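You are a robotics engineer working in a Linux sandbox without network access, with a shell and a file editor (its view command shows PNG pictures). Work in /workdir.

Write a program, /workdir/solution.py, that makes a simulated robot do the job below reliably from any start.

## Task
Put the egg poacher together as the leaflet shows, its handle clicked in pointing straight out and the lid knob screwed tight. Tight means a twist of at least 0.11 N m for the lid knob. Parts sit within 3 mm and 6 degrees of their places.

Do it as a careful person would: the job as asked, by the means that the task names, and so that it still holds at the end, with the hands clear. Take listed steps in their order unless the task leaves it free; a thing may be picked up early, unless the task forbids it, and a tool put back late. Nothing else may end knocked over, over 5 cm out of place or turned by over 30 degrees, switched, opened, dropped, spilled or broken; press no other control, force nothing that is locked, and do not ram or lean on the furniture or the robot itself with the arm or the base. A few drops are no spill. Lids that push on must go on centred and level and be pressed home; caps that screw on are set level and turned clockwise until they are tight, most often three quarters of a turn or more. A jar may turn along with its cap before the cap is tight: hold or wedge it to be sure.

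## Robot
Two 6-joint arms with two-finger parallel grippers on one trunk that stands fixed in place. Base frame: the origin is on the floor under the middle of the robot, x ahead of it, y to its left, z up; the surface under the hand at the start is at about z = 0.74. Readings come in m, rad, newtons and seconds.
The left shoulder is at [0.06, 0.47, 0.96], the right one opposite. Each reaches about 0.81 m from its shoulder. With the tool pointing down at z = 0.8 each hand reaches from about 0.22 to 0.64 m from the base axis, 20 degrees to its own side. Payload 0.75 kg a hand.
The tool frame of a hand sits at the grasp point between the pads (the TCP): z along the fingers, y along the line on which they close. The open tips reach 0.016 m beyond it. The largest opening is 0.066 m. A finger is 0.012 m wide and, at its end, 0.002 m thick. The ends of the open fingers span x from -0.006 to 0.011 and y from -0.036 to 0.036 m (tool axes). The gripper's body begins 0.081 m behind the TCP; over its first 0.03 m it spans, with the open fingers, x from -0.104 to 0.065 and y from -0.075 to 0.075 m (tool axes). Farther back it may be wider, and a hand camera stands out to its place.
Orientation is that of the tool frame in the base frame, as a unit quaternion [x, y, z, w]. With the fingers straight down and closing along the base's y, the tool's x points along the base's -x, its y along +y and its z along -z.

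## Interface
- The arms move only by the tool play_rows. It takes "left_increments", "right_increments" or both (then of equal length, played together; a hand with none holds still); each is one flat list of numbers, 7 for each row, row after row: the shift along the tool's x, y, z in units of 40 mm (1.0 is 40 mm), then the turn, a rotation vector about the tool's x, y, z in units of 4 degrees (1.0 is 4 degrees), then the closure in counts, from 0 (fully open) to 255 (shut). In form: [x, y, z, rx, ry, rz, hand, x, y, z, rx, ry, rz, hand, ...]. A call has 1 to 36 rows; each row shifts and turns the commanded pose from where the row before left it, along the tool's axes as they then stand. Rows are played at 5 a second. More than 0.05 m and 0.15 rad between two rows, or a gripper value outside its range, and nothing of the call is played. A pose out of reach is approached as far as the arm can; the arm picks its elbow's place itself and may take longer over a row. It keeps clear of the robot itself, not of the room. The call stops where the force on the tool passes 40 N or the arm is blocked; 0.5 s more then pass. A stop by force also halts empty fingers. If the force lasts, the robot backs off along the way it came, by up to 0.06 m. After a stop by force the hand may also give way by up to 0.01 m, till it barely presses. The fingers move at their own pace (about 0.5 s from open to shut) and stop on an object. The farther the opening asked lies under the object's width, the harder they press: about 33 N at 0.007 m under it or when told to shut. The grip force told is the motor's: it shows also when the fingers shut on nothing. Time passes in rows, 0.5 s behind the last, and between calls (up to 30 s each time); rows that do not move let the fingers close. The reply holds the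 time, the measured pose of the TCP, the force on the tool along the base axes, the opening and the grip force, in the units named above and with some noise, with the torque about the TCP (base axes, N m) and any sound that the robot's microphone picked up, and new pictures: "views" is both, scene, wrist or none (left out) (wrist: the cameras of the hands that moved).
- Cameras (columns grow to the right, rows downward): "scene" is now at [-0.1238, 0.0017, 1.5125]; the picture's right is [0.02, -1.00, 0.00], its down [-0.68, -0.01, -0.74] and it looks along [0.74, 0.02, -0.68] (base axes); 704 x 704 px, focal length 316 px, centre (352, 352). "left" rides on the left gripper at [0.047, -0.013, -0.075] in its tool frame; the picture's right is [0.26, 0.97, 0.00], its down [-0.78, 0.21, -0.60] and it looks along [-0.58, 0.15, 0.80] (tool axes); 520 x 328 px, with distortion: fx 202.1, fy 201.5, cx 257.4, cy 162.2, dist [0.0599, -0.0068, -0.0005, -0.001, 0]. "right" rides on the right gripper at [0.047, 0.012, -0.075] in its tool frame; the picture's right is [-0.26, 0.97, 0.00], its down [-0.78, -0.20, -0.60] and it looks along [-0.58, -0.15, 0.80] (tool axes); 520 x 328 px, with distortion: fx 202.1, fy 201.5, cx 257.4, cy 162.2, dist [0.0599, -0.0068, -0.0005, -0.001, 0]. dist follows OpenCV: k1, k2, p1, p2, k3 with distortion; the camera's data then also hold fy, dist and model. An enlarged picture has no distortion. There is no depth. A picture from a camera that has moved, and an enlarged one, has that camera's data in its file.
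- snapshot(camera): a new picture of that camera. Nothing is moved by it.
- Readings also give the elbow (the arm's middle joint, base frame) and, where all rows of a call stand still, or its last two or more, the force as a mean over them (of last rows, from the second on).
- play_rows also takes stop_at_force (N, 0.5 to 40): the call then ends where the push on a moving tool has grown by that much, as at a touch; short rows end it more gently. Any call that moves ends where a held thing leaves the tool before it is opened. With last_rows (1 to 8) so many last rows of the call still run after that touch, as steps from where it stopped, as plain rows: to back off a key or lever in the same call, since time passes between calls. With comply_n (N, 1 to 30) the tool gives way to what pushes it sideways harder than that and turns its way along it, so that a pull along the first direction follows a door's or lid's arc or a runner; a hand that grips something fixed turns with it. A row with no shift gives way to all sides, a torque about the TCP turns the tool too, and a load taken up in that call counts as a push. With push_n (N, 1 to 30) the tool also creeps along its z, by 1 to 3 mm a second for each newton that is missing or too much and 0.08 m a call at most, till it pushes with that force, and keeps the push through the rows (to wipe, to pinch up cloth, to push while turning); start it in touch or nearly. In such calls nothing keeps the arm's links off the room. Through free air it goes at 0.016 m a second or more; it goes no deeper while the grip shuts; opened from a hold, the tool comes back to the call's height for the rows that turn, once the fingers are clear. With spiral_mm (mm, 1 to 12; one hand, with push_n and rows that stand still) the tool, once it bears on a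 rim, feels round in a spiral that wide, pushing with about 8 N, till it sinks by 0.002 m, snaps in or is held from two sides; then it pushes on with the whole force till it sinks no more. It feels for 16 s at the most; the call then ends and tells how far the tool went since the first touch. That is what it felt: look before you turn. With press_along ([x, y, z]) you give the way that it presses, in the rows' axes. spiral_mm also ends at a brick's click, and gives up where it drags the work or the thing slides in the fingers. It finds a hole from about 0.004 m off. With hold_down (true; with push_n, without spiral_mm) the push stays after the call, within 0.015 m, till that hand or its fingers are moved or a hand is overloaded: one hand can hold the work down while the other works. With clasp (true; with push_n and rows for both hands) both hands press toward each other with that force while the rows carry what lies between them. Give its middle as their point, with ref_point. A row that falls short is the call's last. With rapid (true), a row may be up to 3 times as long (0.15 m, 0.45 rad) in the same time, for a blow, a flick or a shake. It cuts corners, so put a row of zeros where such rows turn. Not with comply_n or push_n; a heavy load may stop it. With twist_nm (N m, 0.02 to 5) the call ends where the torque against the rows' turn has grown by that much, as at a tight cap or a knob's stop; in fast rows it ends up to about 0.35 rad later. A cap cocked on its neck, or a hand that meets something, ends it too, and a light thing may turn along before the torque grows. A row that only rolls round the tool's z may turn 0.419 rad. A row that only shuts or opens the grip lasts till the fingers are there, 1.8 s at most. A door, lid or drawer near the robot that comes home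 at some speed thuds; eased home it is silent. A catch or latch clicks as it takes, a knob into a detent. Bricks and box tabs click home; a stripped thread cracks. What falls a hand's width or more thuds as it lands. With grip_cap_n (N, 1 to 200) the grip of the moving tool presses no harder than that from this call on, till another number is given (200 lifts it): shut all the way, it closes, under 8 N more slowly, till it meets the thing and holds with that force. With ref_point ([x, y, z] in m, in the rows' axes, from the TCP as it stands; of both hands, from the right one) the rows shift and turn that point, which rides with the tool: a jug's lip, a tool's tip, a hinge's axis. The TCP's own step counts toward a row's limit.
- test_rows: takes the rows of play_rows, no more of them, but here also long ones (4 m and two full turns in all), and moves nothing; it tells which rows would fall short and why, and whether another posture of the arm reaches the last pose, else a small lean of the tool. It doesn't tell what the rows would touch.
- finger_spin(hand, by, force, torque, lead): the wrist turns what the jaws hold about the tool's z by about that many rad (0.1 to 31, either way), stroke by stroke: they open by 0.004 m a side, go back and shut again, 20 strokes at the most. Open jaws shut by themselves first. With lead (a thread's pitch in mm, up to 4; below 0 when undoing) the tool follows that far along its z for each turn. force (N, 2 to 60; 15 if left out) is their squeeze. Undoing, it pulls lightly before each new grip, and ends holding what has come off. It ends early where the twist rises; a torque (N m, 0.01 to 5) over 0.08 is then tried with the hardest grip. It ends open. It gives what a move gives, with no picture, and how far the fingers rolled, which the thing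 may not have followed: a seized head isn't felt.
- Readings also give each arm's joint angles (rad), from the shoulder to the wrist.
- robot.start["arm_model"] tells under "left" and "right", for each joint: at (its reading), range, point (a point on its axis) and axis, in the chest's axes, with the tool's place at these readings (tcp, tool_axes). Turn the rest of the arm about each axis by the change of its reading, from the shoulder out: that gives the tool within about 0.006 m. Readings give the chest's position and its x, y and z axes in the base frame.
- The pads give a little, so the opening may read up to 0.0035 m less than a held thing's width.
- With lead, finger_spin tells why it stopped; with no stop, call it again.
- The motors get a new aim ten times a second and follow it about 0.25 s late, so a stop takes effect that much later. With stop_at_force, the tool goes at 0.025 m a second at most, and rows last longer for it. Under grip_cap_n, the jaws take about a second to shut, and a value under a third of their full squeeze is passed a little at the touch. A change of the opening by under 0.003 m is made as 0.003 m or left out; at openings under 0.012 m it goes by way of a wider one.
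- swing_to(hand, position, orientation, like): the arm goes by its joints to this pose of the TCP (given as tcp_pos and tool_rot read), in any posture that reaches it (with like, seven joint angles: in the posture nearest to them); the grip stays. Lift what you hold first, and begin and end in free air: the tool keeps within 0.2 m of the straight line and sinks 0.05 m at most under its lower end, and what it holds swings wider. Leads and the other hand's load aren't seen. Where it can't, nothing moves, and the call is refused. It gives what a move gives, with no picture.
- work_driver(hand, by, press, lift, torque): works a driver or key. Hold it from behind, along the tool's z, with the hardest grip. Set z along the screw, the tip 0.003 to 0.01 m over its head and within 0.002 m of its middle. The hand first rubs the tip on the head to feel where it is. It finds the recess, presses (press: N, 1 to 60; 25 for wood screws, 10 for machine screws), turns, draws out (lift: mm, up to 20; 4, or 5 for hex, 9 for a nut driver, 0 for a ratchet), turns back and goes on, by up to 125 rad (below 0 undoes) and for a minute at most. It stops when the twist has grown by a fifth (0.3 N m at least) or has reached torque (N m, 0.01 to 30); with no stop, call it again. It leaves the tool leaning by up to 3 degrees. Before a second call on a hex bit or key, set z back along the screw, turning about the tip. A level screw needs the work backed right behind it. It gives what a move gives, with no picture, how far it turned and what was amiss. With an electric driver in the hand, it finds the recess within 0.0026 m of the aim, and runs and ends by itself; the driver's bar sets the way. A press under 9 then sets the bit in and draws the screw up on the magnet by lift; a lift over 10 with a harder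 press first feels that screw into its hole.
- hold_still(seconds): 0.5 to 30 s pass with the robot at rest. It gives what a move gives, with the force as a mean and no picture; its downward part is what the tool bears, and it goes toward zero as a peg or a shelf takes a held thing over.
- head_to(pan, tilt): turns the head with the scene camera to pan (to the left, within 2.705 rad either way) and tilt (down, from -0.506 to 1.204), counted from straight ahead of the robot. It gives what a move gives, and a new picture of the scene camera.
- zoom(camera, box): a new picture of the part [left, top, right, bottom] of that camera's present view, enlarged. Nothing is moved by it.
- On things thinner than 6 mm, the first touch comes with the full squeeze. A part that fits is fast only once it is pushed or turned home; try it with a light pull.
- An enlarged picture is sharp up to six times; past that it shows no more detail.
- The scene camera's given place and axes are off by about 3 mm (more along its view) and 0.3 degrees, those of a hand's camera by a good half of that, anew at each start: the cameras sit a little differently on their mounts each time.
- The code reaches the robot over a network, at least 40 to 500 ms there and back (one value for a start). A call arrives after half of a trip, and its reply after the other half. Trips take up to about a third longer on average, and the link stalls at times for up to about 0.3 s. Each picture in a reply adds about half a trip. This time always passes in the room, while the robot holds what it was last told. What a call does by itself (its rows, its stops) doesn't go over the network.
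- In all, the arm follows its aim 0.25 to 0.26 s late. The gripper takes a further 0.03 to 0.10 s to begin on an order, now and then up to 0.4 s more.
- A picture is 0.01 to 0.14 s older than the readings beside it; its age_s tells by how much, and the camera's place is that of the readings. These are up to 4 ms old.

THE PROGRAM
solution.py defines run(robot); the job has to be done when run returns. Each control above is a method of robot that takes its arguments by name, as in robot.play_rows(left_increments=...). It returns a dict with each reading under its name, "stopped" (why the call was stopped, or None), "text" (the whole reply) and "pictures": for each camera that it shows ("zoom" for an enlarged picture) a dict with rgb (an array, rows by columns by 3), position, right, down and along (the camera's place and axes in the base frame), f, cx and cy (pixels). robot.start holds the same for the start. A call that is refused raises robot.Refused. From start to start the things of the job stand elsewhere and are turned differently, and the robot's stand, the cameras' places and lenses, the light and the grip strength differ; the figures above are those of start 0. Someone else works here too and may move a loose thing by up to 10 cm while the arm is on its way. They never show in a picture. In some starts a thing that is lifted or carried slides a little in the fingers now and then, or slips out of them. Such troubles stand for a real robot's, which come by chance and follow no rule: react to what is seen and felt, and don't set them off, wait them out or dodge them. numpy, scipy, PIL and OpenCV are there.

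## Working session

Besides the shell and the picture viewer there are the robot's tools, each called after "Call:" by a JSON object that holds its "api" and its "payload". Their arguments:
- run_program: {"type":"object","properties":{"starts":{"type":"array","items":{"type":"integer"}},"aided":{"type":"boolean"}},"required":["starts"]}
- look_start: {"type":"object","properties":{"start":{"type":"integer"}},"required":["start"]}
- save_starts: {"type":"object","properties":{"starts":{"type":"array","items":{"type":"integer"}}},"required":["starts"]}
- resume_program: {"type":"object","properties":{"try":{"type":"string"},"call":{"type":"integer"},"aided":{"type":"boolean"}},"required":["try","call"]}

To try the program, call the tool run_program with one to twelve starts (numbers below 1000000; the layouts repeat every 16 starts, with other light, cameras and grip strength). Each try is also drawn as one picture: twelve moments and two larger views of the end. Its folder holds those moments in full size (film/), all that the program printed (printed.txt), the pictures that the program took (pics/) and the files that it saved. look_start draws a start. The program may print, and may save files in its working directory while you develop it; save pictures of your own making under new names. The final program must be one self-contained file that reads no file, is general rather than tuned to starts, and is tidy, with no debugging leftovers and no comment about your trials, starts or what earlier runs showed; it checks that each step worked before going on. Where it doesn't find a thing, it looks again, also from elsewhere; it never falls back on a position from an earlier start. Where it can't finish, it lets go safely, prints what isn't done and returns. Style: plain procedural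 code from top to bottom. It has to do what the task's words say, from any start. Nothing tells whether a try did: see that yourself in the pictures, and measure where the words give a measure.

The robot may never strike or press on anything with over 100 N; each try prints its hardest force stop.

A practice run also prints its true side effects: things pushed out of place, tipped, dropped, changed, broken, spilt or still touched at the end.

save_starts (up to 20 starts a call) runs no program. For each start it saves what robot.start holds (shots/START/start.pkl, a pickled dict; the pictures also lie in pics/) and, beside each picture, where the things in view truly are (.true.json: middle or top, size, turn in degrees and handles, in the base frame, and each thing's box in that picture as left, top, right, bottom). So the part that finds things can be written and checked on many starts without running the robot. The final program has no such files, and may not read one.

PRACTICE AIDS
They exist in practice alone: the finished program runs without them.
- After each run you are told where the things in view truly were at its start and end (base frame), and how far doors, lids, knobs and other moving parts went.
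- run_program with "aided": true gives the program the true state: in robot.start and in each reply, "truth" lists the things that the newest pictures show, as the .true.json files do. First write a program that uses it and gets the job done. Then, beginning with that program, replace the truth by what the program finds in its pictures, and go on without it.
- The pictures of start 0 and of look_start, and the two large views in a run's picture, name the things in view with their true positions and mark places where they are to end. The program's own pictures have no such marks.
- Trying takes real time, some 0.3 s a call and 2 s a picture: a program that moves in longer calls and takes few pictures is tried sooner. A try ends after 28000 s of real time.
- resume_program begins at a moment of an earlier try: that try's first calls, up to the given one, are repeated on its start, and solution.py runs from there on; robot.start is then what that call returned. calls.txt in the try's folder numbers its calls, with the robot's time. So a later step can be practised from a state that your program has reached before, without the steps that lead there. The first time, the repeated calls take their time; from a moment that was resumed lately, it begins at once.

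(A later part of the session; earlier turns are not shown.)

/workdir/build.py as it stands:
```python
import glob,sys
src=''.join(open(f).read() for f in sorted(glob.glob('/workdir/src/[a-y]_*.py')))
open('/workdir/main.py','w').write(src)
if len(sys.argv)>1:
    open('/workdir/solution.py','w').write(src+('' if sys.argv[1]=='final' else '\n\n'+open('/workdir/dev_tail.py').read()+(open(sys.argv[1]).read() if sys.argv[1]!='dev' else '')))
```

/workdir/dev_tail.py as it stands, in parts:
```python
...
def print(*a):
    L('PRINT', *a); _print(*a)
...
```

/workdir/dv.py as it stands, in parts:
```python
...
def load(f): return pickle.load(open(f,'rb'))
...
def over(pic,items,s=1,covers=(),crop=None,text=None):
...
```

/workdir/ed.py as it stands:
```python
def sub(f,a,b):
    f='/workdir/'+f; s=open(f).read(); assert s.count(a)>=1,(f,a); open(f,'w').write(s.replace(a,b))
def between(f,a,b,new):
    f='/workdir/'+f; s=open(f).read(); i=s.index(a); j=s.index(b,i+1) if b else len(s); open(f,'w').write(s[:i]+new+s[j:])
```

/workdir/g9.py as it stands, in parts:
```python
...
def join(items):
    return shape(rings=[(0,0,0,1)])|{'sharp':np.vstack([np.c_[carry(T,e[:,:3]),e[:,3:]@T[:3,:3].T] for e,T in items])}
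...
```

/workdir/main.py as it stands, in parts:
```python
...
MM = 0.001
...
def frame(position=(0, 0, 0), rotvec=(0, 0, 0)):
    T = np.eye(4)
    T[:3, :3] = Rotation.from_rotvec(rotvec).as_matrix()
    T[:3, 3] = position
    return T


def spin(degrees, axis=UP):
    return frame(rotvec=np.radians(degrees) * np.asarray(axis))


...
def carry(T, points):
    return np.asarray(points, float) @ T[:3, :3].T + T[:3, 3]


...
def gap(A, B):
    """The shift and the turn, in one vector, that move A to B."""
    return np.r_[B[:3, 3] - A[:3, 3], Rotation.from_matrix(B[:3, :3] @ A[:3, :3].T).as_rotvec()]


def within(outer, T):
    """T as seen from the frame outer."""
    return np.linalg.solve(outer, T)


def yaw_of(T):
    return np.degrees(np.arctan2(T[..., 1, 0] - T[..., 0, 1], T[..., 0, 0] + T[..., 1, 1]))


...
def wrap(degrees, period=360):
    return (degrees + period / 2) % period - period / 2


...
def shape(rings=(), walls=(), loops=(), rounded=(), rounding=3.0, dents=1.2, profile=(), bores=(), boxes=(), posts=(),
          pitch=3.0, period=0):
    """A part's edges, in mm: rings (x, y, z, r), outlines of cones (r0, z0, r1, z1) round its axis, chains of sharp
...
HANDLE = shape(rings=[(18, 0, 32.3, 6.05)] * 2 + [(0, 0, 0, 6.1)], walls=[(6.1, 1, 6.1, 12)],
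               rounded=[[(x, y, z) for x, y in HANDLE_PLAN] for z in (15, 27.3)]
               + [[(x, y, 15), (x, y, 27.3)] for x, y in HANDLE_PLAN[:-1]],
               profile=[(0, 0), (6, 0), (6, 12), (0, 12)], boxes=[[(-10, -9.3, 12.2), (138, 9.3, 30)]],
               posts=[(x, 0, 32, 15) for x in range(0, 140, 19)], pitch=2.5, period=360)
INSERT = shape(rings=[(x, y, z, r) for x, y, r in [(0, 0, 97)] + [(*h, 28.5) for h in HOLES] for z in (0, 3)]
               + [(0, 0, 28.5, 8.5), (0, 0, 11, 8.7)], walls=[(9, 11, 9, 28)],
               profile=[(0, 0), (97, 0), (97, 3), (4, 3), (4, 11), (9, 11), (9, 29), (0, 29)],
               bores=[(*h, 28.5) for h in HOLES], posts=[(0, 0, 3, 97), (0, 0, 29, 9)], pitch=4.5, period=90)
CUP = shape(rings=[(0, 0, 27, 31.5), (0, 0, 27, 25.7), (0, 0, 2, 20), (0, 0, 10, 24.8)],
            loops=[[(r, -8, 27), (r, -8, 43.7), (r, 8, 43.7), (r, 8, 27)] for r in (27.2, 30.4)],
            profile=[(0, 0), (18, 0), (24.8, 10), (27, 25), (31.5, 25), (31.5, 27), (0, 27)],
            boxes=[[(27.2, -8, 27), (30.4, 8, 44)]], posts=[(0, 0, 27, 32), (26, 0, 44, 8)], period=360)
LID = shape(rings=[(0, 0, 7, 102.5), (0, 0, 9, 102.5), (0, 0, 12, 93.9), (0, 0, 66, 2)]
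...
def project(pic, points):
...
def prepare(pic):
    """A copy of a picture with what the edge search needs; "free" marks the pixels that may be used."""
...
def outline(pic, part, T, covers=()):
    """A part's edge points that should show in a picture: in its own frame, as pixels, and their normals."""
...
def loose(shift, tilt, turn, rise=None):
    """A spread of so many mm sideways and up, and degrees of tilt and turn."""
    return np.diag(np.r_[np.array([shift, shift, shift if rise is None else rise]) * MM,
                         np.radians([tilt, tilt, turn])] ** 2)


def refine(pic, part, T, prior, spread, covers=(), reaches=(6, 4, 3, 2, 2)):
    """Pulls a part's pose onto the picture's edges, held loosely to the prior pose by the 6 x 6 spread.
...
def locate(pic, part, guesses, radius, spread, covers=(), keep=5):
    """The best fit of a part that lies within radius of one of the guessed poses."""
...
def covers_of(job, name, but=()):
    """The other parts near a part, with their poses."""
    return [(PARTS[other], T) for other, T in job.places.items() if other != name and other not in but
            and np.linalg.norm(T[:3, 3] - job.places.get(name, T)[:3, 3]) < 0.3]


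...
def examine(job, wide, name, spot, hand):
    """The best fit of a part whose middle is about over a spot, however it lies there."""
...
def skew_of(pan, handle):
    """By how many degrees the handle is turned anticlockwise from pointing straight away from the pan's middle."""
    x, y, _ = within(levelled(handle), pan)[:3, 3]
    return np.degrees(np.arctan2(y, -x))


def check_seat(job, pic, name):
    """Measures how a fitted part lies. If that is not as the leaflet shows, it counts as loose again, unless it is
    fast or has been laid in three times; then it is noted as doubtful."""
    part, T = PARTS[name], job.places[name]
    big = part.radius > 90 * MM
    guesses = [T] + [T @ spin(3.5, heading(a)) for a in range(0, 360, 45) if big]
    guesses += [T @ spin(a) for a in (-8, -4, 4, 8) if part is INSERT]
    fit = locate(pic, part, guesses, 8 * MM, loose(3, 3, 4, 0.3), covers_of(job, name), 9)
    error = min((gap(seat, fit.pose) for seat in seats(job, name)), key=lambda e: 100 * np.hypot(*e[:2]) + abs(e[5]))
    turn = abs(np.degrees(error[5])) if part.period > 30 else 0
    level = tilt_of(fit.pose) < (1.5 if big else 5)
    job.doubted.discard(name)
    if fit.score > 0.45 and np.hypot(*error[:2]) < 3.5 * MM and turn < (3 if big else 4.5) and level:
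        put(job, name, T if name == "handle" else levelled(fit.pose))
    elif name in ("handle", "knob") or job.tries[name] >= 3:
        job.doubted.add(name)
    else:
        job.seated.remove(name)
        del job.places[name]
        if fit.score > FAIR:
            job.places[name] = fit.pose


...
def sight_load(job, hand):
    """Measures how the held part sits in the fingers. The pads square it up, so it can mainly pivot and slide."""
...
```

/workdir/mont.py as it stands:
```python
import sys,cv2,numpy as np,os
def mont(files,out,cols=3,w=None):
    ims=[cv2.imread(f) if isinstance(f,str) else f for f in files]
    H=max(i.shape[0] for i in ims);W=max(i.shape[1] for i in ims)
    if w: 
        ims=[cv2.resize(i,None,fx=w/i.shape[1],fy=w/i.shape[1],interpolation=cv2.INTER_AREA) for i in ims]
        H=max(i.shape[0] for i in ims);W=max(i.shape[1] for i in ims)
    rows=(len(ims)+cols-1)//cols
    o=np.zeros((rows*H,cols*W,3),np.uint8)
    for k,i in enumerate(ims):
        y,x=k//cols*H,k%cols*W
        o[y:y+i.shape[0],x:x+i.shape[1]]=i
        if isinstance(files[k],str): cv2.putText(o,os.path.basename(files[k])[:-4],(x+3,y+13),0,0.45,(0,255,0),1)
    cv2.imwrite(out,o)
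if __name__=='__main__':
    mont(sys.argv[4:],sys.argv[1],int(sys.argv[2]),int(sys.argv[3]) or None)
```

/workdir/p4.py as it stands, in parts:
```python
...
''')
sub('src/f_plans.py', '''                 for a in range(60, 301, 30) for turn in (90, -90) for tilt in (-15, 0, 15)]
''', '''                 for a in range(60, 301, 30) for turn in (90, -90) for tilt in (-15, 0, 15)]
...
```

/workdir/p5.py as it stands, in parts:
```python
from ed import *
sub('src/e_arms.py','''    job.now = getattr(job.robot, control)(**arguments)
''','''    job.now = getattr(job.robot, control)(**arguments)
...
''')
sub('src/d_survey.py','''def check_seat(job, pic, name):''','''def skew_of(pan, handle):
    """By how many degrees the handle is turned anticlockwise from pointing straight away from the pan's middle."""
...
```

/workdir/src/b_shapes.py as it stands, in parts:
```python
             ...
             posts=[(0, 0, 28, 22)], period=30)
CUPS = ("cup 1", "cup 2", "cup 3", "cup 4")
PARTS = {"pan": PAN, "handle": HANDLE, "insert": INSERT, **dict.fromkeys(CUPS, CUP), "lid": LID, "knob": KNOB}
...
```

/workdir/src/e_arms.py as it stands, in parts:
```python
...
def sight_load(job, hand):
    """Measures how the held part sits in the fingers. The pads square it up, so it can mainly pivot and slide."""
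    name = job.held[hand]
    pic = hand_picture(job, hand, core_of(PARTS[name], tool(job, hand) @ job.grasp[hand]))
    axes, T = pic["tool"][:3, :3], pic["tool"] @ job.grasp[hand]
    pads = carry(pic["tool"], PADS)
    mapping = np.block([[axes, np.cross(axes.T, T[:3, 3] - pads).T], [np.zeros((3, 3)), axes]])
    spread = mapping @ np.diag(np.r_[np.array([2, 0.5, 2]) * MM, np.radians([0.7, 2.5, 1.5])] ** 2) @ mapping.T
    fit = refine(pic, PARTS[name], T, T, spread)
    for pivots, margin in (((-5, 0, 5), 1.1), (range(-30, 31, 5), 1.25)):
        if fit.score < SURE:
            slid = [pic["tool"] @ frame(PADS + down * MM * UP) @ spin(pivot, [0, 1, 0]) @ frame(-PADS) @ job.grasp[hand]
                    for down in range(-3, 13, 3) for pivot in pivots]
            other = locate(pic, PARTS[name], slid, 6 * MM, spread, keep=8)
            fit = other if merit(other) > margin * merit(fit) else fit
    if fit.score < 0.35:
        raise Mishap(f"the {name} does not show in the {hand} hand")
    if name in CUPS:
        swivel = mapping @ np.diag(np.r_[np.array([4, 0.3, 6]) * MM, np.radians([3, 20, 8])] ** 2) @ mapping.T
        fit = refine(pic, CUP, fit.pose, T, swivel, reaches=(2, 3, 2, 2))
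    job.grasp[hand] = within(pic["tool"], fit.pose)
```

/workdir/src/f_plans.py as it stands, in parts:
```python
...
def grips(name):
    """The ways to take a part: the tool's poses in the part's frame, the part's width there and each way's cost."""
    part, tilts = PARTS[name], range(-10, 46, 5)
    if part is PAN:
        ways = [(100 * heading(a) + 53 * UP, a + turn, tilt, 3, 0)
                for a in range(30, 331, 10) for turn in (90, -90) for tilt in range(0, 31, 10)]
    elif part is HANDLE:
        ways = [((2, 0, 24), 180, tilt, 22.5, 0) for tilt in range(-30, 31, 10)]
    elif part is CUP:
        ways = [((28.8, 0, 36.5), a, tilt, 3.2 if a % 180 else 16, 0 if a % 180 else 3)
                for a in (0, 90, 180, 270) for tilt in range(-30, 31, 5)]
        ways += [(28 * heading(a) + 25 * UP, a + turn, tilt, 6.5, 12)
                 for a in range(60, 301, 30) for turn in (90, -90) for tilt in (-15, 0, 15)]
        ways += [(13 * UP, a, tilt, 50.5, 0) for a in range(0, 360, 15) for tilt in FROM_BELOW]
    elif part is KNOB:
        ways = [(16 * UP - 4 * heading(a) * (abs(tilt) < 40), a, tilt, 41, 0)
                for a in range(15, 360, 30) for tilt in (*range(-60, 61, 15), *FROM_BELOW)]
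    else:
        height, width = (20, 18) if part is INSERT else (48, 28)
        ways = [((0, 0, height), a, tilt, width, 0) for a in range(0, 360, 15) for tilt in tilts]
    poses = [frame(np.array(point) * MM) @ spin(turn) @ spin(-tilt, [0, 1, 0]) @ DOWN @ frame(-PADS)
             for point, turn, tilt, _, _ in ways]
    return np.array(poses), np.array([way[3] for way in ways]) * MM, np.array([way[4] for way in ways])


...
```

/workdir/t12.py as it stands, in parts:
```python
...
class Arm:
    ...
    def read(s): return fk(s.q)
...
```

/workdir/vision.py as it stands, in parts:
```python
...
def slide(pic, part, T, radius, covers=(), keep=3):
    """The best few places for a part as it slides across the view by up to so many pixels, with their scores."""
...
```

```bash
cd /workdir && cat > p6.py <<'E'
from ed import *
sub('src/d_survey.py','''for a in (-8, -4, 4, 8) if part is INSERT]''','''for a in (-12, -8, -4, 4, 8, 12) if part is INSERT or part is CUP]''')
sub('src/d_survey.py','''    turn = abs(np.degrees(error[5])) if part.period > 30 else 0
''','''    turn = abs(skew_of(job.places["pan"], fit.pose) if part is HANDLE else np.degrees(error[5]) * (part.period > 30))
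''')
E
python3 p6.py; python3 build.py; cat t19.py | head -30; cat > t20.py <<'E'
from dv import *
import main, glob, pickle, re
from multiprocessing import Pool
TR={28:(92,[138,-132,-43,39]),29:(4,[50,-131,139,-40]),30:(0,[-135,-44,48,135]),31:(-90,[44,-135,135,-45]),36:(89,[-136,-46,136,46]),37:(93,[-42,48,138,-133]),38:(95,[141,42,-39,-130]),39:(88,[-136,134,45,-45]),40:(-93,[-137,42,133,-48]),41:(-87,[138,47,-43,-133]),42:(-85,[-39,52,-129,140]),43:(-1,[-43,47,136,-137])}
def one(s):
    out=[]
    for c in range(1,5):
        fs=sorted(glob.glob(f'runs/027_start{s}/d/*_sits_cup{c}.pkl')); r=[]
        for f in fs[-2:]:
            d=pickle.load(open(f,'rb')); job=SimpleNamespace(**d['job']); pic=prepare(d['pic']); name=f'cup {c}'
            T=job.places[name]
            res=[]
            for turns in ((0,),(0,-12,-8,-4,4,8,12)):
                fit=locate(pic,CUP,[T@spin(a) for a in turns],8*MM,loose(3,3,4,.3),covers_of(job,name),9)
                res.append(f"{wrap(yaw_of(fit.pose)-yaw_of(job.places['insert'])-45,90):5.1f}({fit.score:.2f})")
            r.append(' '.join(res))
        y=min(TR[s][1],key=lambda y:abs(wrap(y-yaw_of(T))))
        out.append(f"{s} q{y:5d} true {wrap(y-TR[s][0]-45,90):3.0f} | "+' | '.join(r))
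    return out
if __name__=='__main__':
    with Pool(6) as p:
        for o in p.map(one,TR): print('\n'.join(o))
E
python3 t20.py
```

```text
from dv import *
import main,sys,glob
ims=[]
for d in sorted(glob.glob('runs/026*')+glob.glob('runs/025*')):
    fs=sorted(glob.glob(d+'/d/*.pkl')); fs=[f for f in fs if 'state' not in f]
    k=next(i for i,f in enumerate(fs) if 'sits_insert' in f)
    j=max(i for i in range(k) if 'see_insert' in fs[i]); j=next(i for i in range(j,k) if 'spot' in fs[i])
    x=load(fs[j]); job=SimpleNamespace(**x['job']); job.now=x['now']; pic=prepare(x['pic'])
    main.close_up=lambda *a: pic
    p,pan,ld=spot_pan(job,6*MM); t=time.time(); tw=twist_of_insert(job,p,pan,ld); t=time.time()-t
    fit=locate(pic, INSERT, [moved(ld, rise * MM * UP) @ spin(a) for rise in (-6, 0, 6) for a in range(-8, 9, 4)], 10 * MM, loose(4, 2, 3), keep=9)
    ims.append(over(pic,[(INSERT,fit.pose)]))
    # afterwards
    x=load(fs[k]); job=SimpleNamespace(**x['job']); pic=prepare(x['pic']); y0=yaw_of(job.places['pan']); 
    s=single_out(job,pic,'pan'); check_seat(job,pic,'insert')
    print(d[5:],f"twist {tw:+.1f} ({fit.score:.2f}, {t:.1f}s) pan {y0:.1f}->{yaw_of(job.places['pan']):.1f} ({s:.2f}) insert rel {wrap(yaw_of(job.places['insert'])-yaw_of(job.places['pan']),90):+.1f}",'insert' in job.seated)
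for i,im in enumerate(ims[-6:]): cv2.imwrite(f'/tmp/i{i}.png',im)
28 q   39 true  -8 |   3.0(0.83)  -6.4(0.87) |   4.2(0.84)  -6.6(0.89)
28 q -132 true   1 |   2.4(0.92)   3.1(0.92)
28 q  138 true   1 |   2.4(0.92)   2.5(0.92) |   2.4(0.90)   2.3(0.90)
28 q  -43 true   0 |  -0.6(0.90)  -0.7(0.90) |  -0.6(0.90)  -0.6(0.90)
29 q   50 true   1 |   2.0(0.87)  -2.5(0.89)
29 q -131 true   0 |   1.3(0.92)   1.3(0.92) |   1.3(0.92)   1.3(0.92)
29 q  139 true   0 |   1.6(0.91)   1.6(0.91) |   1.7(0.92)   1.6(0.92)
29 q  -40 true   1 |  -0.2(0.90)  -0.2(0.90) |  -0.2(0.90)  -0.1(0.90)
30 q -135 true   0 |   1.8(0.90)   1.8(0.90)
30 q  -44 true   1 |  -0.1(0.90)  -0.1(0.90) |  -0.1(0.89)  -0.3(0.89)
30 q   48 true   3 |  -1.5(0.89)  -1.5(0.89) |  -1.5(0.90)  -1.5(0.90)
30 q  135 true   0 |   1.8(0.91)   1.9(0.92) |   1.8(0.92)   1.9(0.92)
31 q  -45 true   0 |  -1.3(0.88)  -1.3(0.88) |  -1.2(0.89)  -1.2(0.89)
31 q -135 true   0 |   1.7(0.89)   1.7(0.89) |   2.0(0.88)   2.0(0.88)
31 q   44 true  -1 |   0.5(0.85)  -4.4(0.89)
31 q  135 true   0 |   2.0(0.90)   2.0(0.90) |   1.8(0.91)   1.8(0.91)
36 q  -46 true   0 |  -1.3(0.85)  -1.1(0.86) |  -1.2(0.86)  -1.2(0.86)
36 q  136 true   2 |   2.5(0.88)   2.7(0.88) |   2.6(0.88)   2.6(0.88)
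36 q -136 true   0 |   0.8(0.86)   1.5(0.87)
36 q   46 true   2 |   2.9(0.85)  -2.9(0.86) |   3.2(0.84)  -2.7(0.86)
37 q   48 true   0 |   1.6(0.88)  -3.4(0.90)
37 q  -42 true   0 |  -0.5(0.89)  -0.3(0.89) |  -0.5(0.89)  -0.5(0.89)
37 q  138 true   0 |   1.9(0.92)   1.9(0.92) |   1.9(0.93)   1.9(0.93)
37 q -133 true  -1 |   1.5(0.91)   1.1(0.91) |   1.4(0.90)   1.0(0.90)
38 q  141 true   1 |   2.6(0.89)   2.8(0.89)
38 q   42 true  -8 |   3.0(0.82)  -6.2(0.86) |   2.8(0.81) -10.1(0.87)
38 q -130 true   0 |   1.8(0.91)   1.8(0.91) |   1.9(0.92)   1.9(0.92)
38 q  -39 true   1 |  -0.1(0.91)  -0.2(0.91) |  -0.2(0.91)  -0.2(0.91)
39 q   45 true   2 |   2.8(0.86)  -2.0(0.88) |   2.9(0.86)  -1.6(0.90)
39 q  134 true   1 |   2.6(0.91)   2.8(0.91) |   2.4(0.90)   2.7(0.90)
39 q  -45 true   2 |  -0.6(0.90)  -0.6(0.90) |  -0.6(0.89)  -0.6(0.89)
39 q -136 true   1 |   1.6(0.87)   1.6(0.87) |   2.0(0.89)   2.0(0.89)
40 q   42 true   0 |   1.8(0.85)  -3.3(0.87)
40 q  133 true   1 |   2.7(0.89)   2.7(0.89) |   2.7(0.91)   2.7(0.91)
40 q -137 true   1 |   1.9(0.88)   1.9(0.88) |   2.0(0.88)   2.0(0.88)
40 q  -48 true   0 |  -1.8(0.88)  -1.8(0.88) |  -1.7(0.88)  -1.7(0.88)
41 q   47 true  -1 |   0.2(0.87)  -4.4(0.88) |   0.2(0.87)  -0.3(0.87)
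41 q  -43 true  -1 |  -1.7(0.89)  -1.7(0.89) |  -1.6(0.90)  -1.6(0.90)
41 q  138 true   0 |   2.4(0.90)   2.2(0.90) |   2.2(0.91)   2.2(0.91)
41 q -133 true  -1 |   0.8(0.89)   0.8(0.89) |   0.9(0.89)   0.9(0.89)
42 q  -39 true   1 |   0.1(0.84)   0.1(0.84) |   0.2(0.85)   0.2(0.85)
42 q   52 true   2 |   3.3(0.84)  -3.2(0.86)
42 q  140 true   0 |   1.7(0.88)   1.7(0.88) |   1.7(0.88)   1.8(0.88)
42 q -129 true   1 |   2.2(0.86)   2.2(0.86) |   2.5(0.85)   2.5(0.85)
43 q  -43 true   3 |   1.0(0.88)   1.0(0.88) |   0.8(0.89)   0.8(0.89)
43 q   47 true   3 |   1.5(0.84)  -1.0(0.87)
43 q -137 true  -1 |   0.4(0.86)   0.5(0.86) |   0.1(0.88)   0.1(0.88)
43 q  136 true   2 |   0.4(0.87)   3.6(0.90) |   0.3(0.89)   3.4(0.91)
```

```bash
cd /workdir && cat > t21.py <<'E'
from dv import *
import main, glob, pickle
from t20 import TR
ims=[]
for s in (31,37,40):
    for c in range(1,5):
        f=sorted(glob.glob(f'runs/027_start{s}/d/*_sits_cup{c}.pkl'))[-1]
        d=pickle.load(open(f,'rb')); job=SimpleNamespace(**d['job']); pic=prepare(d['pic']); T=job.places[f'cup {c}']
        y=min(TR[s][1],key=lambda y:abs(wrap(y-yaw_of(T))))
        T=frame(T[:3,3])@spin(y-TR[s][0]+TR[s][0]+wrap(yaw_of(job.places['insert'])-TR[s][0],90))
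        T=refine(pic,CUP,T,T,loose(2,.3,.01,.3)).pose
        u=project(pic,carry(T,[.029,0,.035])).astype(int); S=7; h=27
        im=cv2.resize(np.ascontiguousarray(pic['rgb'][u[1]-h:u[1]+h,u[0]-h:u[0]+h,::-1]),None,fx=S,fy=S,interpolation=cv2.INTER_CUBIC)
        for v in outline(pic,CUP,T)[1]: cv2.circle(im,tuple(((v-u+h+.5)*S-.5).round().astype(int)),1,(0,255,0),-1)
        ims.append((s,y,im))
ims.sort(key=lambda t:t[:2])
cv2.imwrite('/tmp/m.png',np.vstack([np.hstack([t[2] for t in ims[k:k+4]]) for k in (0,4,8)]))
E
python3 t21.py
```

```text
(no output)
```

View /tmp/m.png

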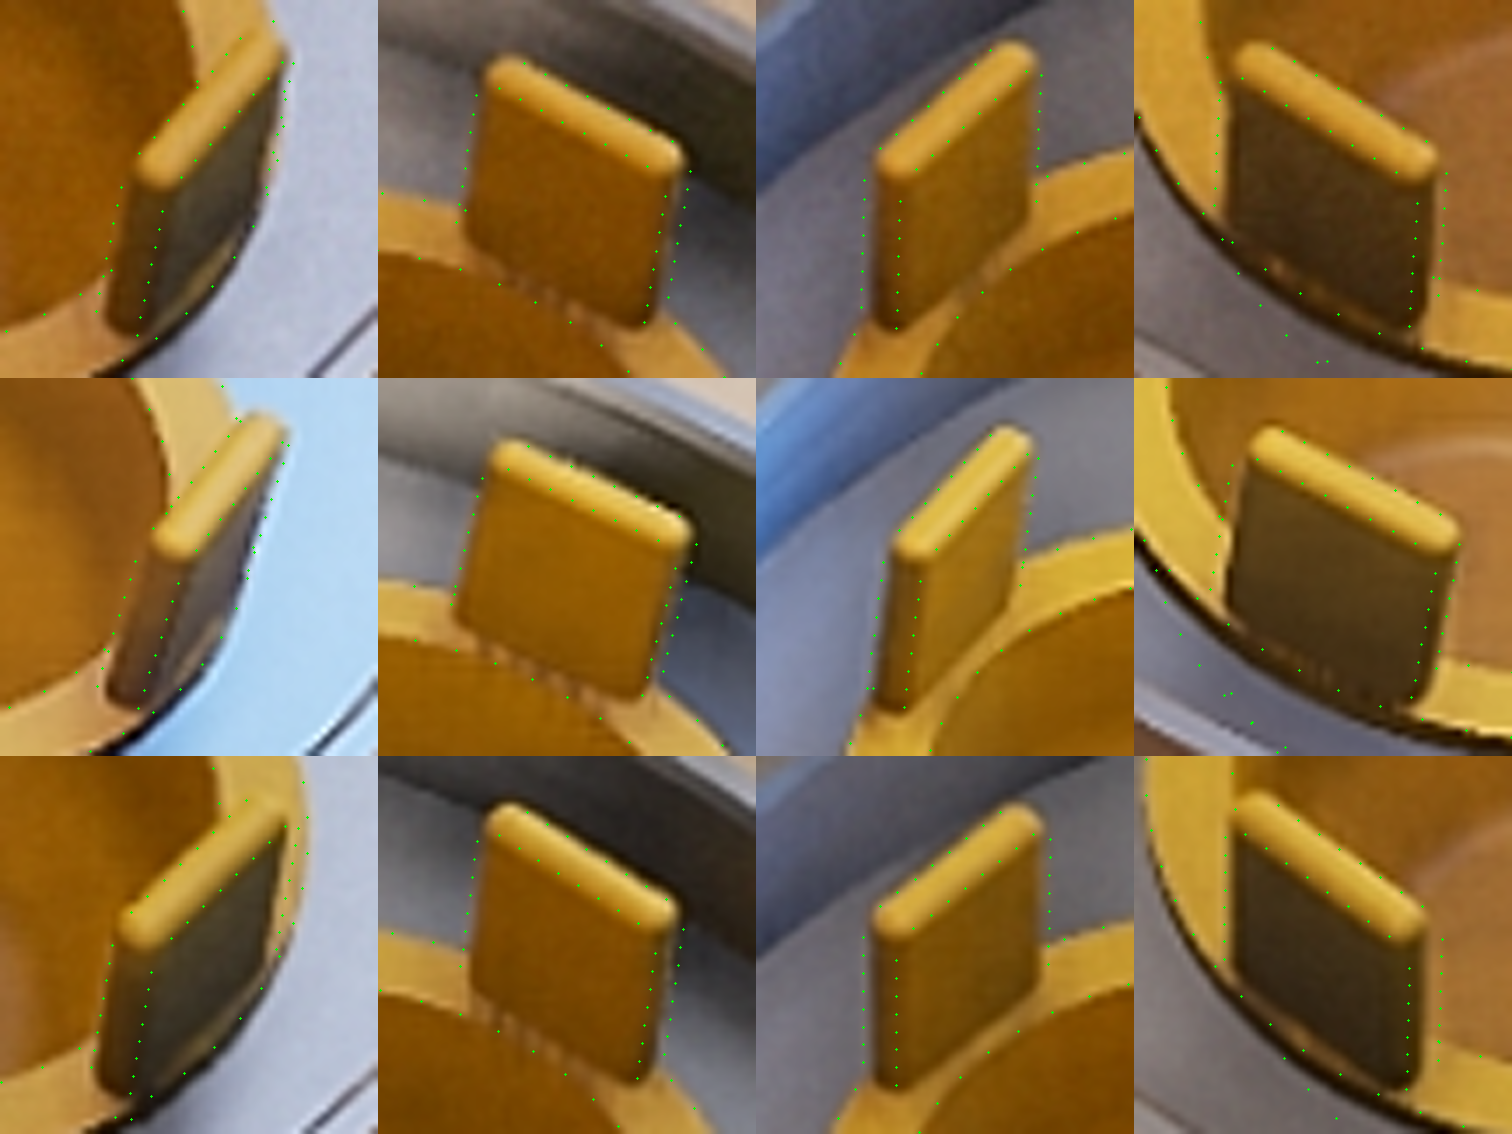

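```bash
cd /workdir && cat > t22.py <<'E'
from dv import *
import main, glob, pickle, re
from multiprocessing import Pool
from t20 import TR
def cup(tops, hw=6.5, top=42.4, r=28.8):
    return shape(rings=[(0, 0, 27, 31.5), (0, 0, 27, 25.7), (0, 0, 2, 20), (0, 0, 10, 24.8)],
            loops=[[(q, -7, 43), (q, 7, 43)] for q in tops], rounded=[[(r, -hw, 27), (r, -hw, top), (r, hw, top), (r, hw, 27)]], rounding=1.5,
            profile=[(0, 0), (18, 0), (24.8, 10), (27, 25), (31.5, 25), (31.5, 27), (0, 27)],
            boxes=[[(27.5, -7.3, 27), (30.1, 7.3, 43.3)]], posts=[(0, 0, 27, 32), (26, 0, 44, 8)], period=360)
M=[CUP,cup(()),cup((27.3,30.3)),cup((),top=42.8),cup((),hw=6.3)]
def one(s):
    out=[]
    for c in range(1,5):
        f=sorted(glob.glob(f'runs/027_start{s}/d/*_sits_cup{c}.pkl'))[-1]
        d=pickle.load(open(f,'rb')); job=SimpleNamespace(**d['job']); pic=prepare(d['pic']); name=f'cup {c}'; T=job.places[name]
        y=min(TR[s][1],key=lambda y:abs(wrap(y-yaw_of(T)))); r=[]
        for m in M:
            fit=locate(pic,m,[T@spin(a) for a in (0,-12,-8,-4,4,8,12)],8*MM,loose(3,3,4,.3),covers_of(job,name),9)
            r.append((wrap(yaw_of(fit.pose)-yaw_of(job.places['insert'])-45,90)-wrap(y-TR[s][0]-45,90),fit.score))
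        out.append((int(np.round((y-45)/90))%4,r))
    return out
if __name__=='__main__':
    with Pool(6) as p: R=sum(p.map(one,TR),[])
    for q in range(4):
        a=np.array([r for k,r in R if k==q]); print(q,' | '.join(f"{a[:,i,0].mean():+.1f}±{a[:,i,0].std():.1f} max {abs(a[:,i,0]).max():.1f} s{a[:,i,1].mean():.2f}" for i in range(len(M))))
E
python3 t22.py
```

```text
0 -3.0±2.0 max 5.2 s0.88 | -0.3±0.4 max 1.1 s0.92 | -0.4±0.5 max 1.2 s0.91 | -0.3±0.4 max 1.1 s0.94 | -0.5±0.4 max 1.2 s0.92
1 +1.7±0.4 max 2.2 s0.90 | -0.1±0.5 max 1.0 s0.90 | -0.3±0.6 max 1.1 s0.89 | -0.1±0.6 max 1.0 s0.92 | +0.1±0.5 max 0.8 s0.89
2 +1.6±0.4 max 2.1 s0.89 | -0.5±0.5 max 1.4 s0.90 | -0.9±1.6 max 6.1 s0.88 | -0.7±0.5 max 1.4 s0.90 | -0.8±0.6 max 1.8 s0.89
3 -1.2±0.6 max 2.6 s0.89 | -0.0±0.6 max 1.3 s0.89 | -0.0±0.6 max 1.2 s0.85 | -0.1±0.6 max 1.4 s0.91 | +0.1±0.6 max 1.1 s0.90
```

```bash
cd /workdir && python3 - <<'E'
from ed import *
sub('src/b_shapes.py','''            loops=[[(r, -8, 27), (r, -8, 43.7), (r, 8, 43.7), (r, 8, 27)] for r in (27.2, 30.4)],
''','''            rounded=[[(28.8, -6.5, 27), (28.8, -6.5, 42.7), (28.8, 6.5, 42.7), (28.8, 6.5, 27)]], rounding=1.5,
''')
sub('src/b_shapes.py','[[(27.2, -8, 27), (30.4, 8, 44)]]','[[(27.5, -7.3, 27), (30.1, 7.3, 43.3)]]')
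E
python3 build.py; cat > t23.py <<'E'
from dv import *
import main, glob, pickle, re
from multiprocessing import Pool
from t20 import TR
def one(s):
    out=[]; t=open(f'runs/027_start{s}/log.txt').read().split('\n'); last={}
    for k,l in enumerate(t):
        if l.startswith('> put_on cup'): last[l.split('put_on ')[1].strip()]=k
    for name,k in last.items():
        e=next(i for i in range(k,len(t)) if 'STATE' in t[i]); seg=t[k:e]
        fs=[re.search(r'd/\S+',l)[0] for l in seg if '_load_' in l]; off=float([l for l in seg if 'off seat' in l][-1].split()[-1][:-1] or [l for l in seg if 'off seat' in l][-1].split()[-2])
        g=None
        for f in fs:
            d=pickle.load(open(f'runs/027_start{s}/{f}.pkl','rb')); job=SimpleNamespace(**d['job']); pic=prepare(d['pic']); pic['free']=d['pic']['free']
            if g is not None: job.grasp['right']=g
            main.hand_picture=lambda *a: pic
            sight_load(job,'right'); g=job.grasp['right']
        dl=gap(d['T'],pic['tool']@g); y=min(TR[s][1],key=lambda y:abs(wrap(y-yaw_of(d['T']))))
        tr=wrap(y-TR[s][0]-45,90)
        out.append(f"{s} op {d['now']['right_opening']*1000:4.1f} true {tr:3.0f} old {off:4.1f} new {off+np.degrees(dl[5]):4.1f} d {np.round(dl[:3]*1000,1)} {np.round(np.degrees(dl[3:5]),1)}")
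    return out
if __name__=='__main__':
    with Pool(6) as p: print('\n'.join(sorted(sum(p.map(one,TR),[]),key=lambda l:float(l.split()[2]))))
E
python3 t23.py
```

```text
28 op  2.2 true   1 old  1.4 new  0.7 d [-0.2  0.1  0.3] [0.2 0.2]
28 op  2.2 true   0 old  0.8 new -0.7 d [ 0.4 -0.3  0.5] [-0.3 -0.7]
28 op  2.2 true   1 old  0.7 new  2.6 d [-0.1 -0.1  0.2] [-0.1  0.2]
30 op  2.2 true   0 old  0.7 new  2.3 d [-0.1  0.   0. ] [-0.   0.1]
30 op  2.2 true   3 old  1.1 new  2.7 d [0.  0.1 0.1] [ 0.1 -0.1]
30 op  2.2 true   1 old  0.3 new -0.6 d [ 0.1 -0.1  0.1] [-0.1 -0.1]
30 op  2.2 true   0 old  0.1 new -0.6 d [ 0.1  0.1 -0.1] [ 0.1 -0.1]
36 op  2.2 true   2 old -0.2 new  1.5 d [-0.2  0.2  0.3] [0.3 0.2]
36 op  2.2 true   0 old -0.2 new -1.4 d [ 0.4 -0.4  0.6] [-0.6 -0.8]
36 op  2.2 true   2 old  0.1 new  1.6 d [0.3 0.5 0.6] [ 0.4 -0.4]
36 op  2.2 true   0 old -0.4 new  1.9 d [-0.3 -0.5  0.6] [-0.4  0.3]
37 op  2.2 true   0 old  0.4 new  0.6 d [ 0.2 -0.1 -0.3] [-0.2 -0.1]
37 op  2.2 true   0 old -0.0 new -1.2 d [-0.   0.1 -0.1] [0.1 0.1]
37 op  2.2 true  -1 old -0.0 new  0.6 d [-0.2 -0.2  0.3] [-0.3  0.2]
37 op  2.2 true   0 old  0.0 new -0.9 d [-0.3 -0.1 -0.4] [-0.2  0.4]
29 op  2.3 true   0 old  0.7 new  1.3 d [ 0.1 -0.1 -0.1] [-0.1 -0.1]
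29 op  2.3 true   1 old  0.0 new -0.3 d [-0.1  0.  -0.1] [0.  0.2]
29 op  2.3 true   0 old  0.0 new  0.6 d [ 0.1  0.1 -0.2] [ 0.1 -0.2]
29 op  2.3 true   1 old  0.1 new  0.6 d [-0.1 -0.1 -0.2] [-0.1  0. ]
38 op  2.3 true   1 old  0.8 new  0.8 d [-0.1  0.  -0. ] [0.1 0.1]
38 op  2.3 true   0 old -0.2 new -1.6 d [ 0.   0.1 -0. ] [ 0.2 -0. ]
38 op  2.3 true   1 old  0.8 new  2.5 d [ 0.  -0.  -0.1] [-0. -0.]
39 op  2.3 true   1 old  0.6 new  2.6 d [ 0.1 -0.1 -0.2] [-0.2 -0.1]
39 op  2.3 true   2 old  0.3 new -0.7 d [ 0.2 -0.2  0.2] [-0.4 -0.5]
39 op  2.3 true   1 old -0.2 new  1.0 d [ 0.2  0.4 -0.5] [ 0.3 -0.3]
40 op  2.3 true   1 old  0.3 new  1.3 d [ 0. -0. -0.] [ 0.  -0.1]
40 op  2.3 true   0 old -0.6 new -4.3 d [ 0.2 -0.3  0.4] [-0.3 -0.4]
40 op  2.3 true   1 old  0.0 new  1.7 d [-0.   0.1 -0. ] [0.1 0. ]
41 op  2.3 true  -1 old -0.3 new -5.6 d [ 0.1 -0.1  0.2] [-0.1 -0.2]
41 op  2.3 true  -1 old -0.5 new -1.5 d [ 0.  0. -0.] [0. 0.]
41 op  2.3 true   0 old -0.2 new  1.8 d [ 0.  -0.1 -0. ] [-0.2 -0.1]
43 op  2.3 true   3 old  1.6 new  2.8 d [-0.  -0.1  0.1] [-0.2  0. ]
43 op  2.3 true   2 old  1.0 new  2.6 d [ 0.2 -0.1 -0.2] [-0.1 -0.1]
31 op  2.4 true   0 old -0.2 new  1.1 d [-0.2  0.1  0.3] [0.2 0.2]
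31 op  2.4 true   0 old  0.1 new -1.4 d [ 0. -0.  0.] [-0. -0.]
31 op  2.4 true   0 old -0.6 new -3.3 d [-0.1  0.1 -0.1] [0.  0.1]
31 op  2.4 true  -1 old -1.3 new -0.1 d [0.1 0.1 0.2] [-0.  -0.3]
42 op  2.4 true   0 old  1.2 new  1.8 d [ 0.2 -0.1 -0.2] [-0.2 -0.2]
42 op  2.4 true   2 old  1.8 new  0.9 d [-0.1  0.  -0.1] [0.2 0.4]
42 op  2.4 true   1 old  0.1 new  1.3 d [ 0.1  0.1 -0.2] [ 0.1 -0.2]
42 op  2.4 true   1 old  0.8 new -2.1 d [ 0.1  0.1 -0. ] [ 0.1 -0.2]
28 op 14.8 true  -8 old  1.7 new -8.0 d [ 0. -0. -0.] [-0.1  0.1]
38 op 14.8 true  -8 old  1.1 new -3.8 d [-0. -0.  0.] [-0. -0.]
39 op 14.8 true   2 old  0.6 new  0.5 d [-0.   0.   0.1] [-0.  0.]
43 op 14.8 true  -1 old  0.3 new -0.1 d [ 0.2 -0.8  0.3] [-1.1 -0.5]
43 op 14.8 true   3 old  2.2 new  2.0 d [ 0.1  0.1 -0. ] [ 0.2 -0.4]
41 op 14.9 true  -1 old  0.0 new -0.5 d [-0.  -0.1  0. ] [-0.3  0.1]
40 op 15.0 true   0 old -0.2 new  0.1 d [-0.1 -0.1  0.1] [-0.3  0.3]
```

```bash
cd /workdir && python3 - <<'E'
from ed import *
between('src/e_arms.py','''    if name in CUPS:
        swivel''','''    job.grasp[hand] = within(pic["tool"], fit.pose)
''','')
sub('src/e_arms.py','''    job.grasp[hand] = within(pic["tool"], fit.pose)
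''','''    by_tab_edges = name in CUPS and 12 * MM < job.now[hand + "_opening"] < 18 * MM
    swivelled = [within(pic["tool"], fit.pose) @ spin(a) for a in (np.arange(-15, 15, 0.5) if by_tab_edges else [0])]
    job.grasp[hand] = min(swivelled, key=lambda grasp: abs(carry(grasp, TAB * MM)[1]))
''')
sub('src/e_arms.py','''The pads square it up, so it can mainly pivot and slide."""''','''The pads square it up, so it can mainly pivot and slide.
    A cup held by its tab's edges can swivel too; its turn is that which puts the hidden tab between the pads."""''')
sub('src/b_shapes.py','''CUPS = ("cup 1"''','''TAB = np.array([28.8, 0, 36.5])
CUPS = ("cup 1"''')
sub('src/f_plans.py','((28.8, 0, 36.5), a, tilt','(TAB, a, tilt')
E
python3 build.py; python3 t23.py | awk '{ if ($3>10) print; else {d=$9-$5; s+=d*d; n++; if (d*d>m) m=d*d} } END {print "face rms", sqrt(s/n), "max", sqrt(m)}'
```

```text
28 op 14.8 true  -8 old  1.7 new -7.4 d [ 0.  0. -0.] [-0.   0.2]
38 op 14.8 true  -8 old  1.1 new -3.4 d [-0.  0. -0.] [ 0.1 -0.1]
39 op 14.8 true   2 old  0.6 new  0.7 d [-0.1 -0.   0.1] [-0.1  0.2]
43 op 14.8 true  -1 old  0.3 new -0.7 d [-1.9 -2.1  2.9] [-2.9  2.9]
43 op 14.8 true   3 old  2.2 new  2.2 d [-0.1 -0.1  0.1] [-0.4  0.5]
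41 op 14.9 true  -1 old  0.0 new -0.4 d [-0.1 -0.   0.1] [-0.2  0.3]
40 op 15.0 true   0 old -0.2 new  0.3 d [-0.1 -0.1  0.1] [-0.2  0.4]
face rms 0.708313 max 1.7
```

```bash
cd /workdir && cat > t24.py <<'E'
from dv import *
import main, glob, pickle, re
from multiprocessing import Pool
def one(f):
    d=pickle.load(open(f,'rb')); job=SimpleNamespace(**d['job']); pic=prepare(d['pic']); pic['free']=d['pic']['free']
    hand=[h for h in job.held if job.held[h]][0]
    main.hand_picture=lambda *a: pic
    try: sight_load(job,hand)
    except Mishap: return f,None,None
    T=pic['tool']@job.grasp[hand]; g=gap(d['T'],T); sc=[refine(pic,CUP,X,X,loose(.01,.01,.01),(),(2,)).score for X in (d['T'],T)]
    big=np.linalg.norm(g[:3])>.0015
    return f,(np.round(g*[1000,1000,1000,57,57,57],1),np.round(sc,2),round(d['now'][hand+'_opening']*1000,1)),np.hstack([over(pic,[(CUP,X)]) for X in (d['T'],T)]) if big else None
if __name__=='__main__':
    with Pool(6) as p: R=p.map(one,sorted(glob.glob('runs/02[67]*/d/*load_cup*.pkl')))
    print(len(R)); k=0
    for f,r,im in R:
        if r is None or im is not None: print(f,r)
        if im is not None: cv2.imwrite(f'/tmp/c{k}.png',im); k+=1
E
rm -f /tmp/c?.png; python3 t24.py
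```

```text
385
runs/026_start22/d/058_load_cup2.pkl None
runs/026_start24/d/014_load_cup4.pkl (array([ 1.5, -1.6,  0.7, -3.2, -2.8,  0. ]), array([0.56, 0.51]), 2.4)
runs/026_start24/d/071_load_cup4.pkl (array([-1.3, -1.6,  1.7, -0.7, -0. , -1.3]), array([0.67, 0.75]), 14.8)
runs/027_start38/d/086_load_cup3.pkl (array([-2.3, -1.3,  3.1, -1.4,  0.1, -0.3]), array([0.48, 0.48]), 6.8)
runs/027_start42/d/069_load_cup2.pkl None
runs/027_start43/d/081_load_cup3.pkl (array([-2. , -1.8,  2.9, -2.7,  2.9, -0.6]), array([0.69, 0.74]), 14.8)
```

```bash
cd /workdir && python3 mont.py /tmp/m.png 1 1000 /tmp/c?.png >/dev/null; python3 -c "
import cv2,numpy as np,glob
cv2.imwrite('/tmp/m.png',np.vstack([cv2.resize(cv2.imread(f),(1040,328)) for f in sorted(glob.glob('/tmp/c?.png'))]))"
```

```text
(no output)
```

View /tmp/m.png

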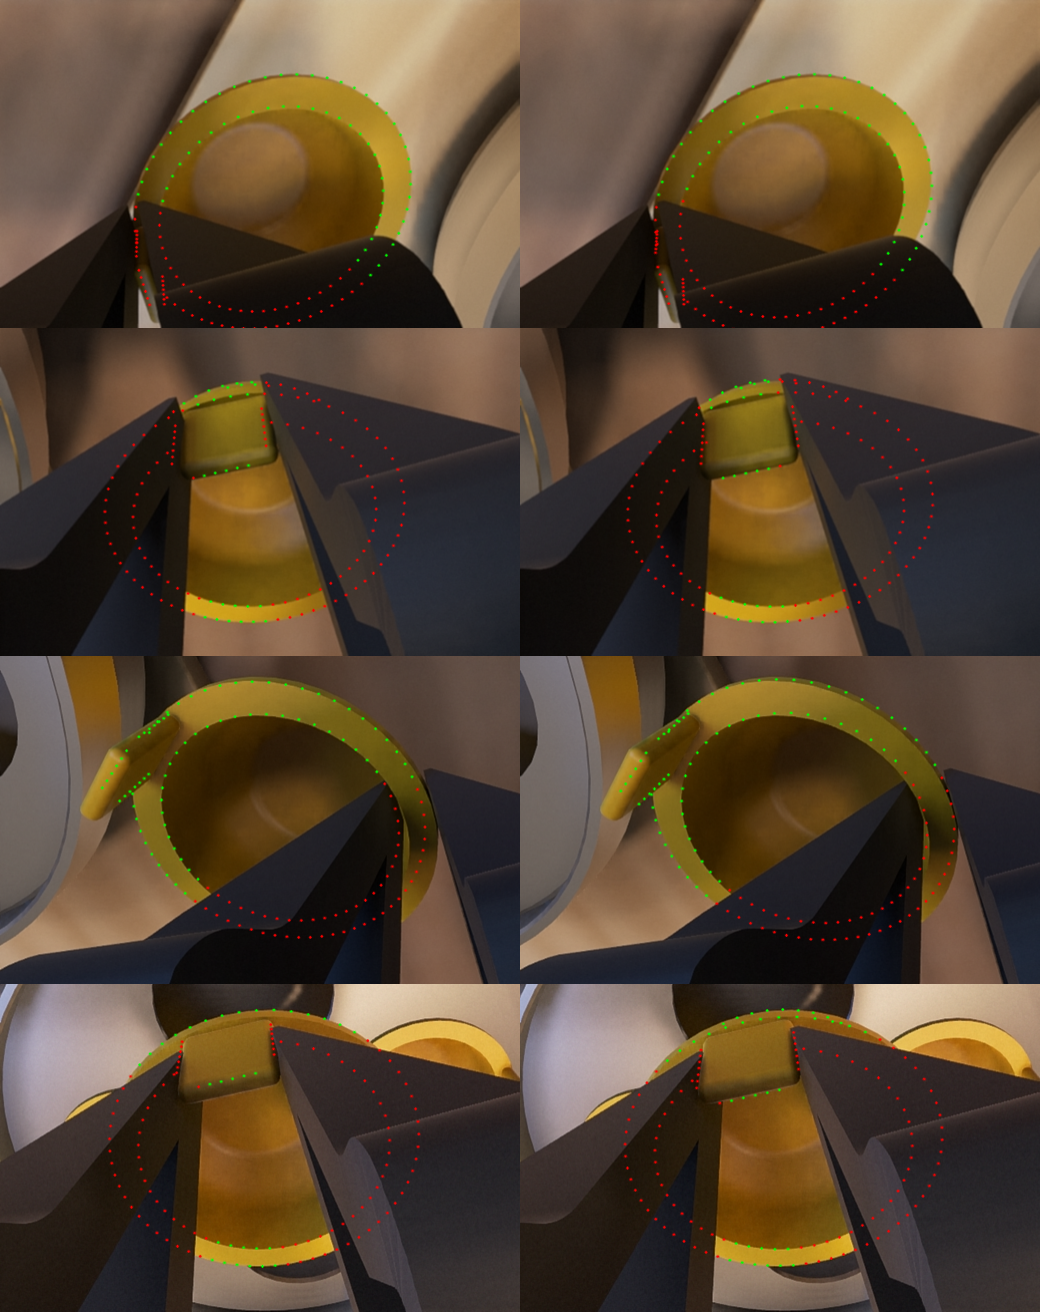

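```bash
cd /workdir && cat > t25.py <<'E'
from dv import *
import main, glob, pickle, re
from multiprocessing import Pool
def one(f):
    d=pickle.load(open(f,'rb')); job=SimpleNamespace(**d['job']); pic=prepare(d['pic']); pic['free']=d['pic']['free']
    if 'read' in pic: return f,None
    main.close_up=lambda *a: pic
    name='cup '+f[-5]
    fit=examine(job,None,name,carry(d['T'],CUP.middle)+[.003,-.002,0],None)
    return f,(gap(d['T'],fit.pose)*[1000,1000,1000,57,57,57],fit.score)
if __name__=='__main__':
    with Pool(8) as p: R=[r for r in p.map(one,sorted(glob.glob('runs/027*/d/*exam_cup*.pkl'))) if r[1]]
    print(len(R),np.percentile([r[1][1] for r in R],[0,5,25,50]))
    for f,(g,s) in R:
        if np.linalg.norm(g[:3])>5 or np.abs(g[3:]).max()>7 or s<.68: print(f,np.round(g,1),round(s,2))
E
time python3 t25.py
```

```text
92 [0.467 0.828 0.867 0.894]
runs/027_start38/d/006_exam_cup2.pkl [ -0.1   0.1  -0.1 -15.8   0.4  33. ] 0.87
runs/027_start42/d/071_exam_cup2.pkl [ -5.6   3.4 -34.5 137.2  71.3  18.6] 0.47
runs/027_start42/d/079_exam_cup2.pkl [ -5.3   3.3 -34.7 138.5  70.2  18.9] 0.47
runs/027_start42/d/131_exam_cup2.pkl [ -5.5   3.3 -34.2 -14.1 145.1   9.8] 0.47
runs/027_start43/d/006_exam_cup2.pkl [-0.3 -0.1  0.3 -5.3  0.2 10. ] 0.8
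real	0m41.965s
user	1m22.371s
sys	0m0.597s
```

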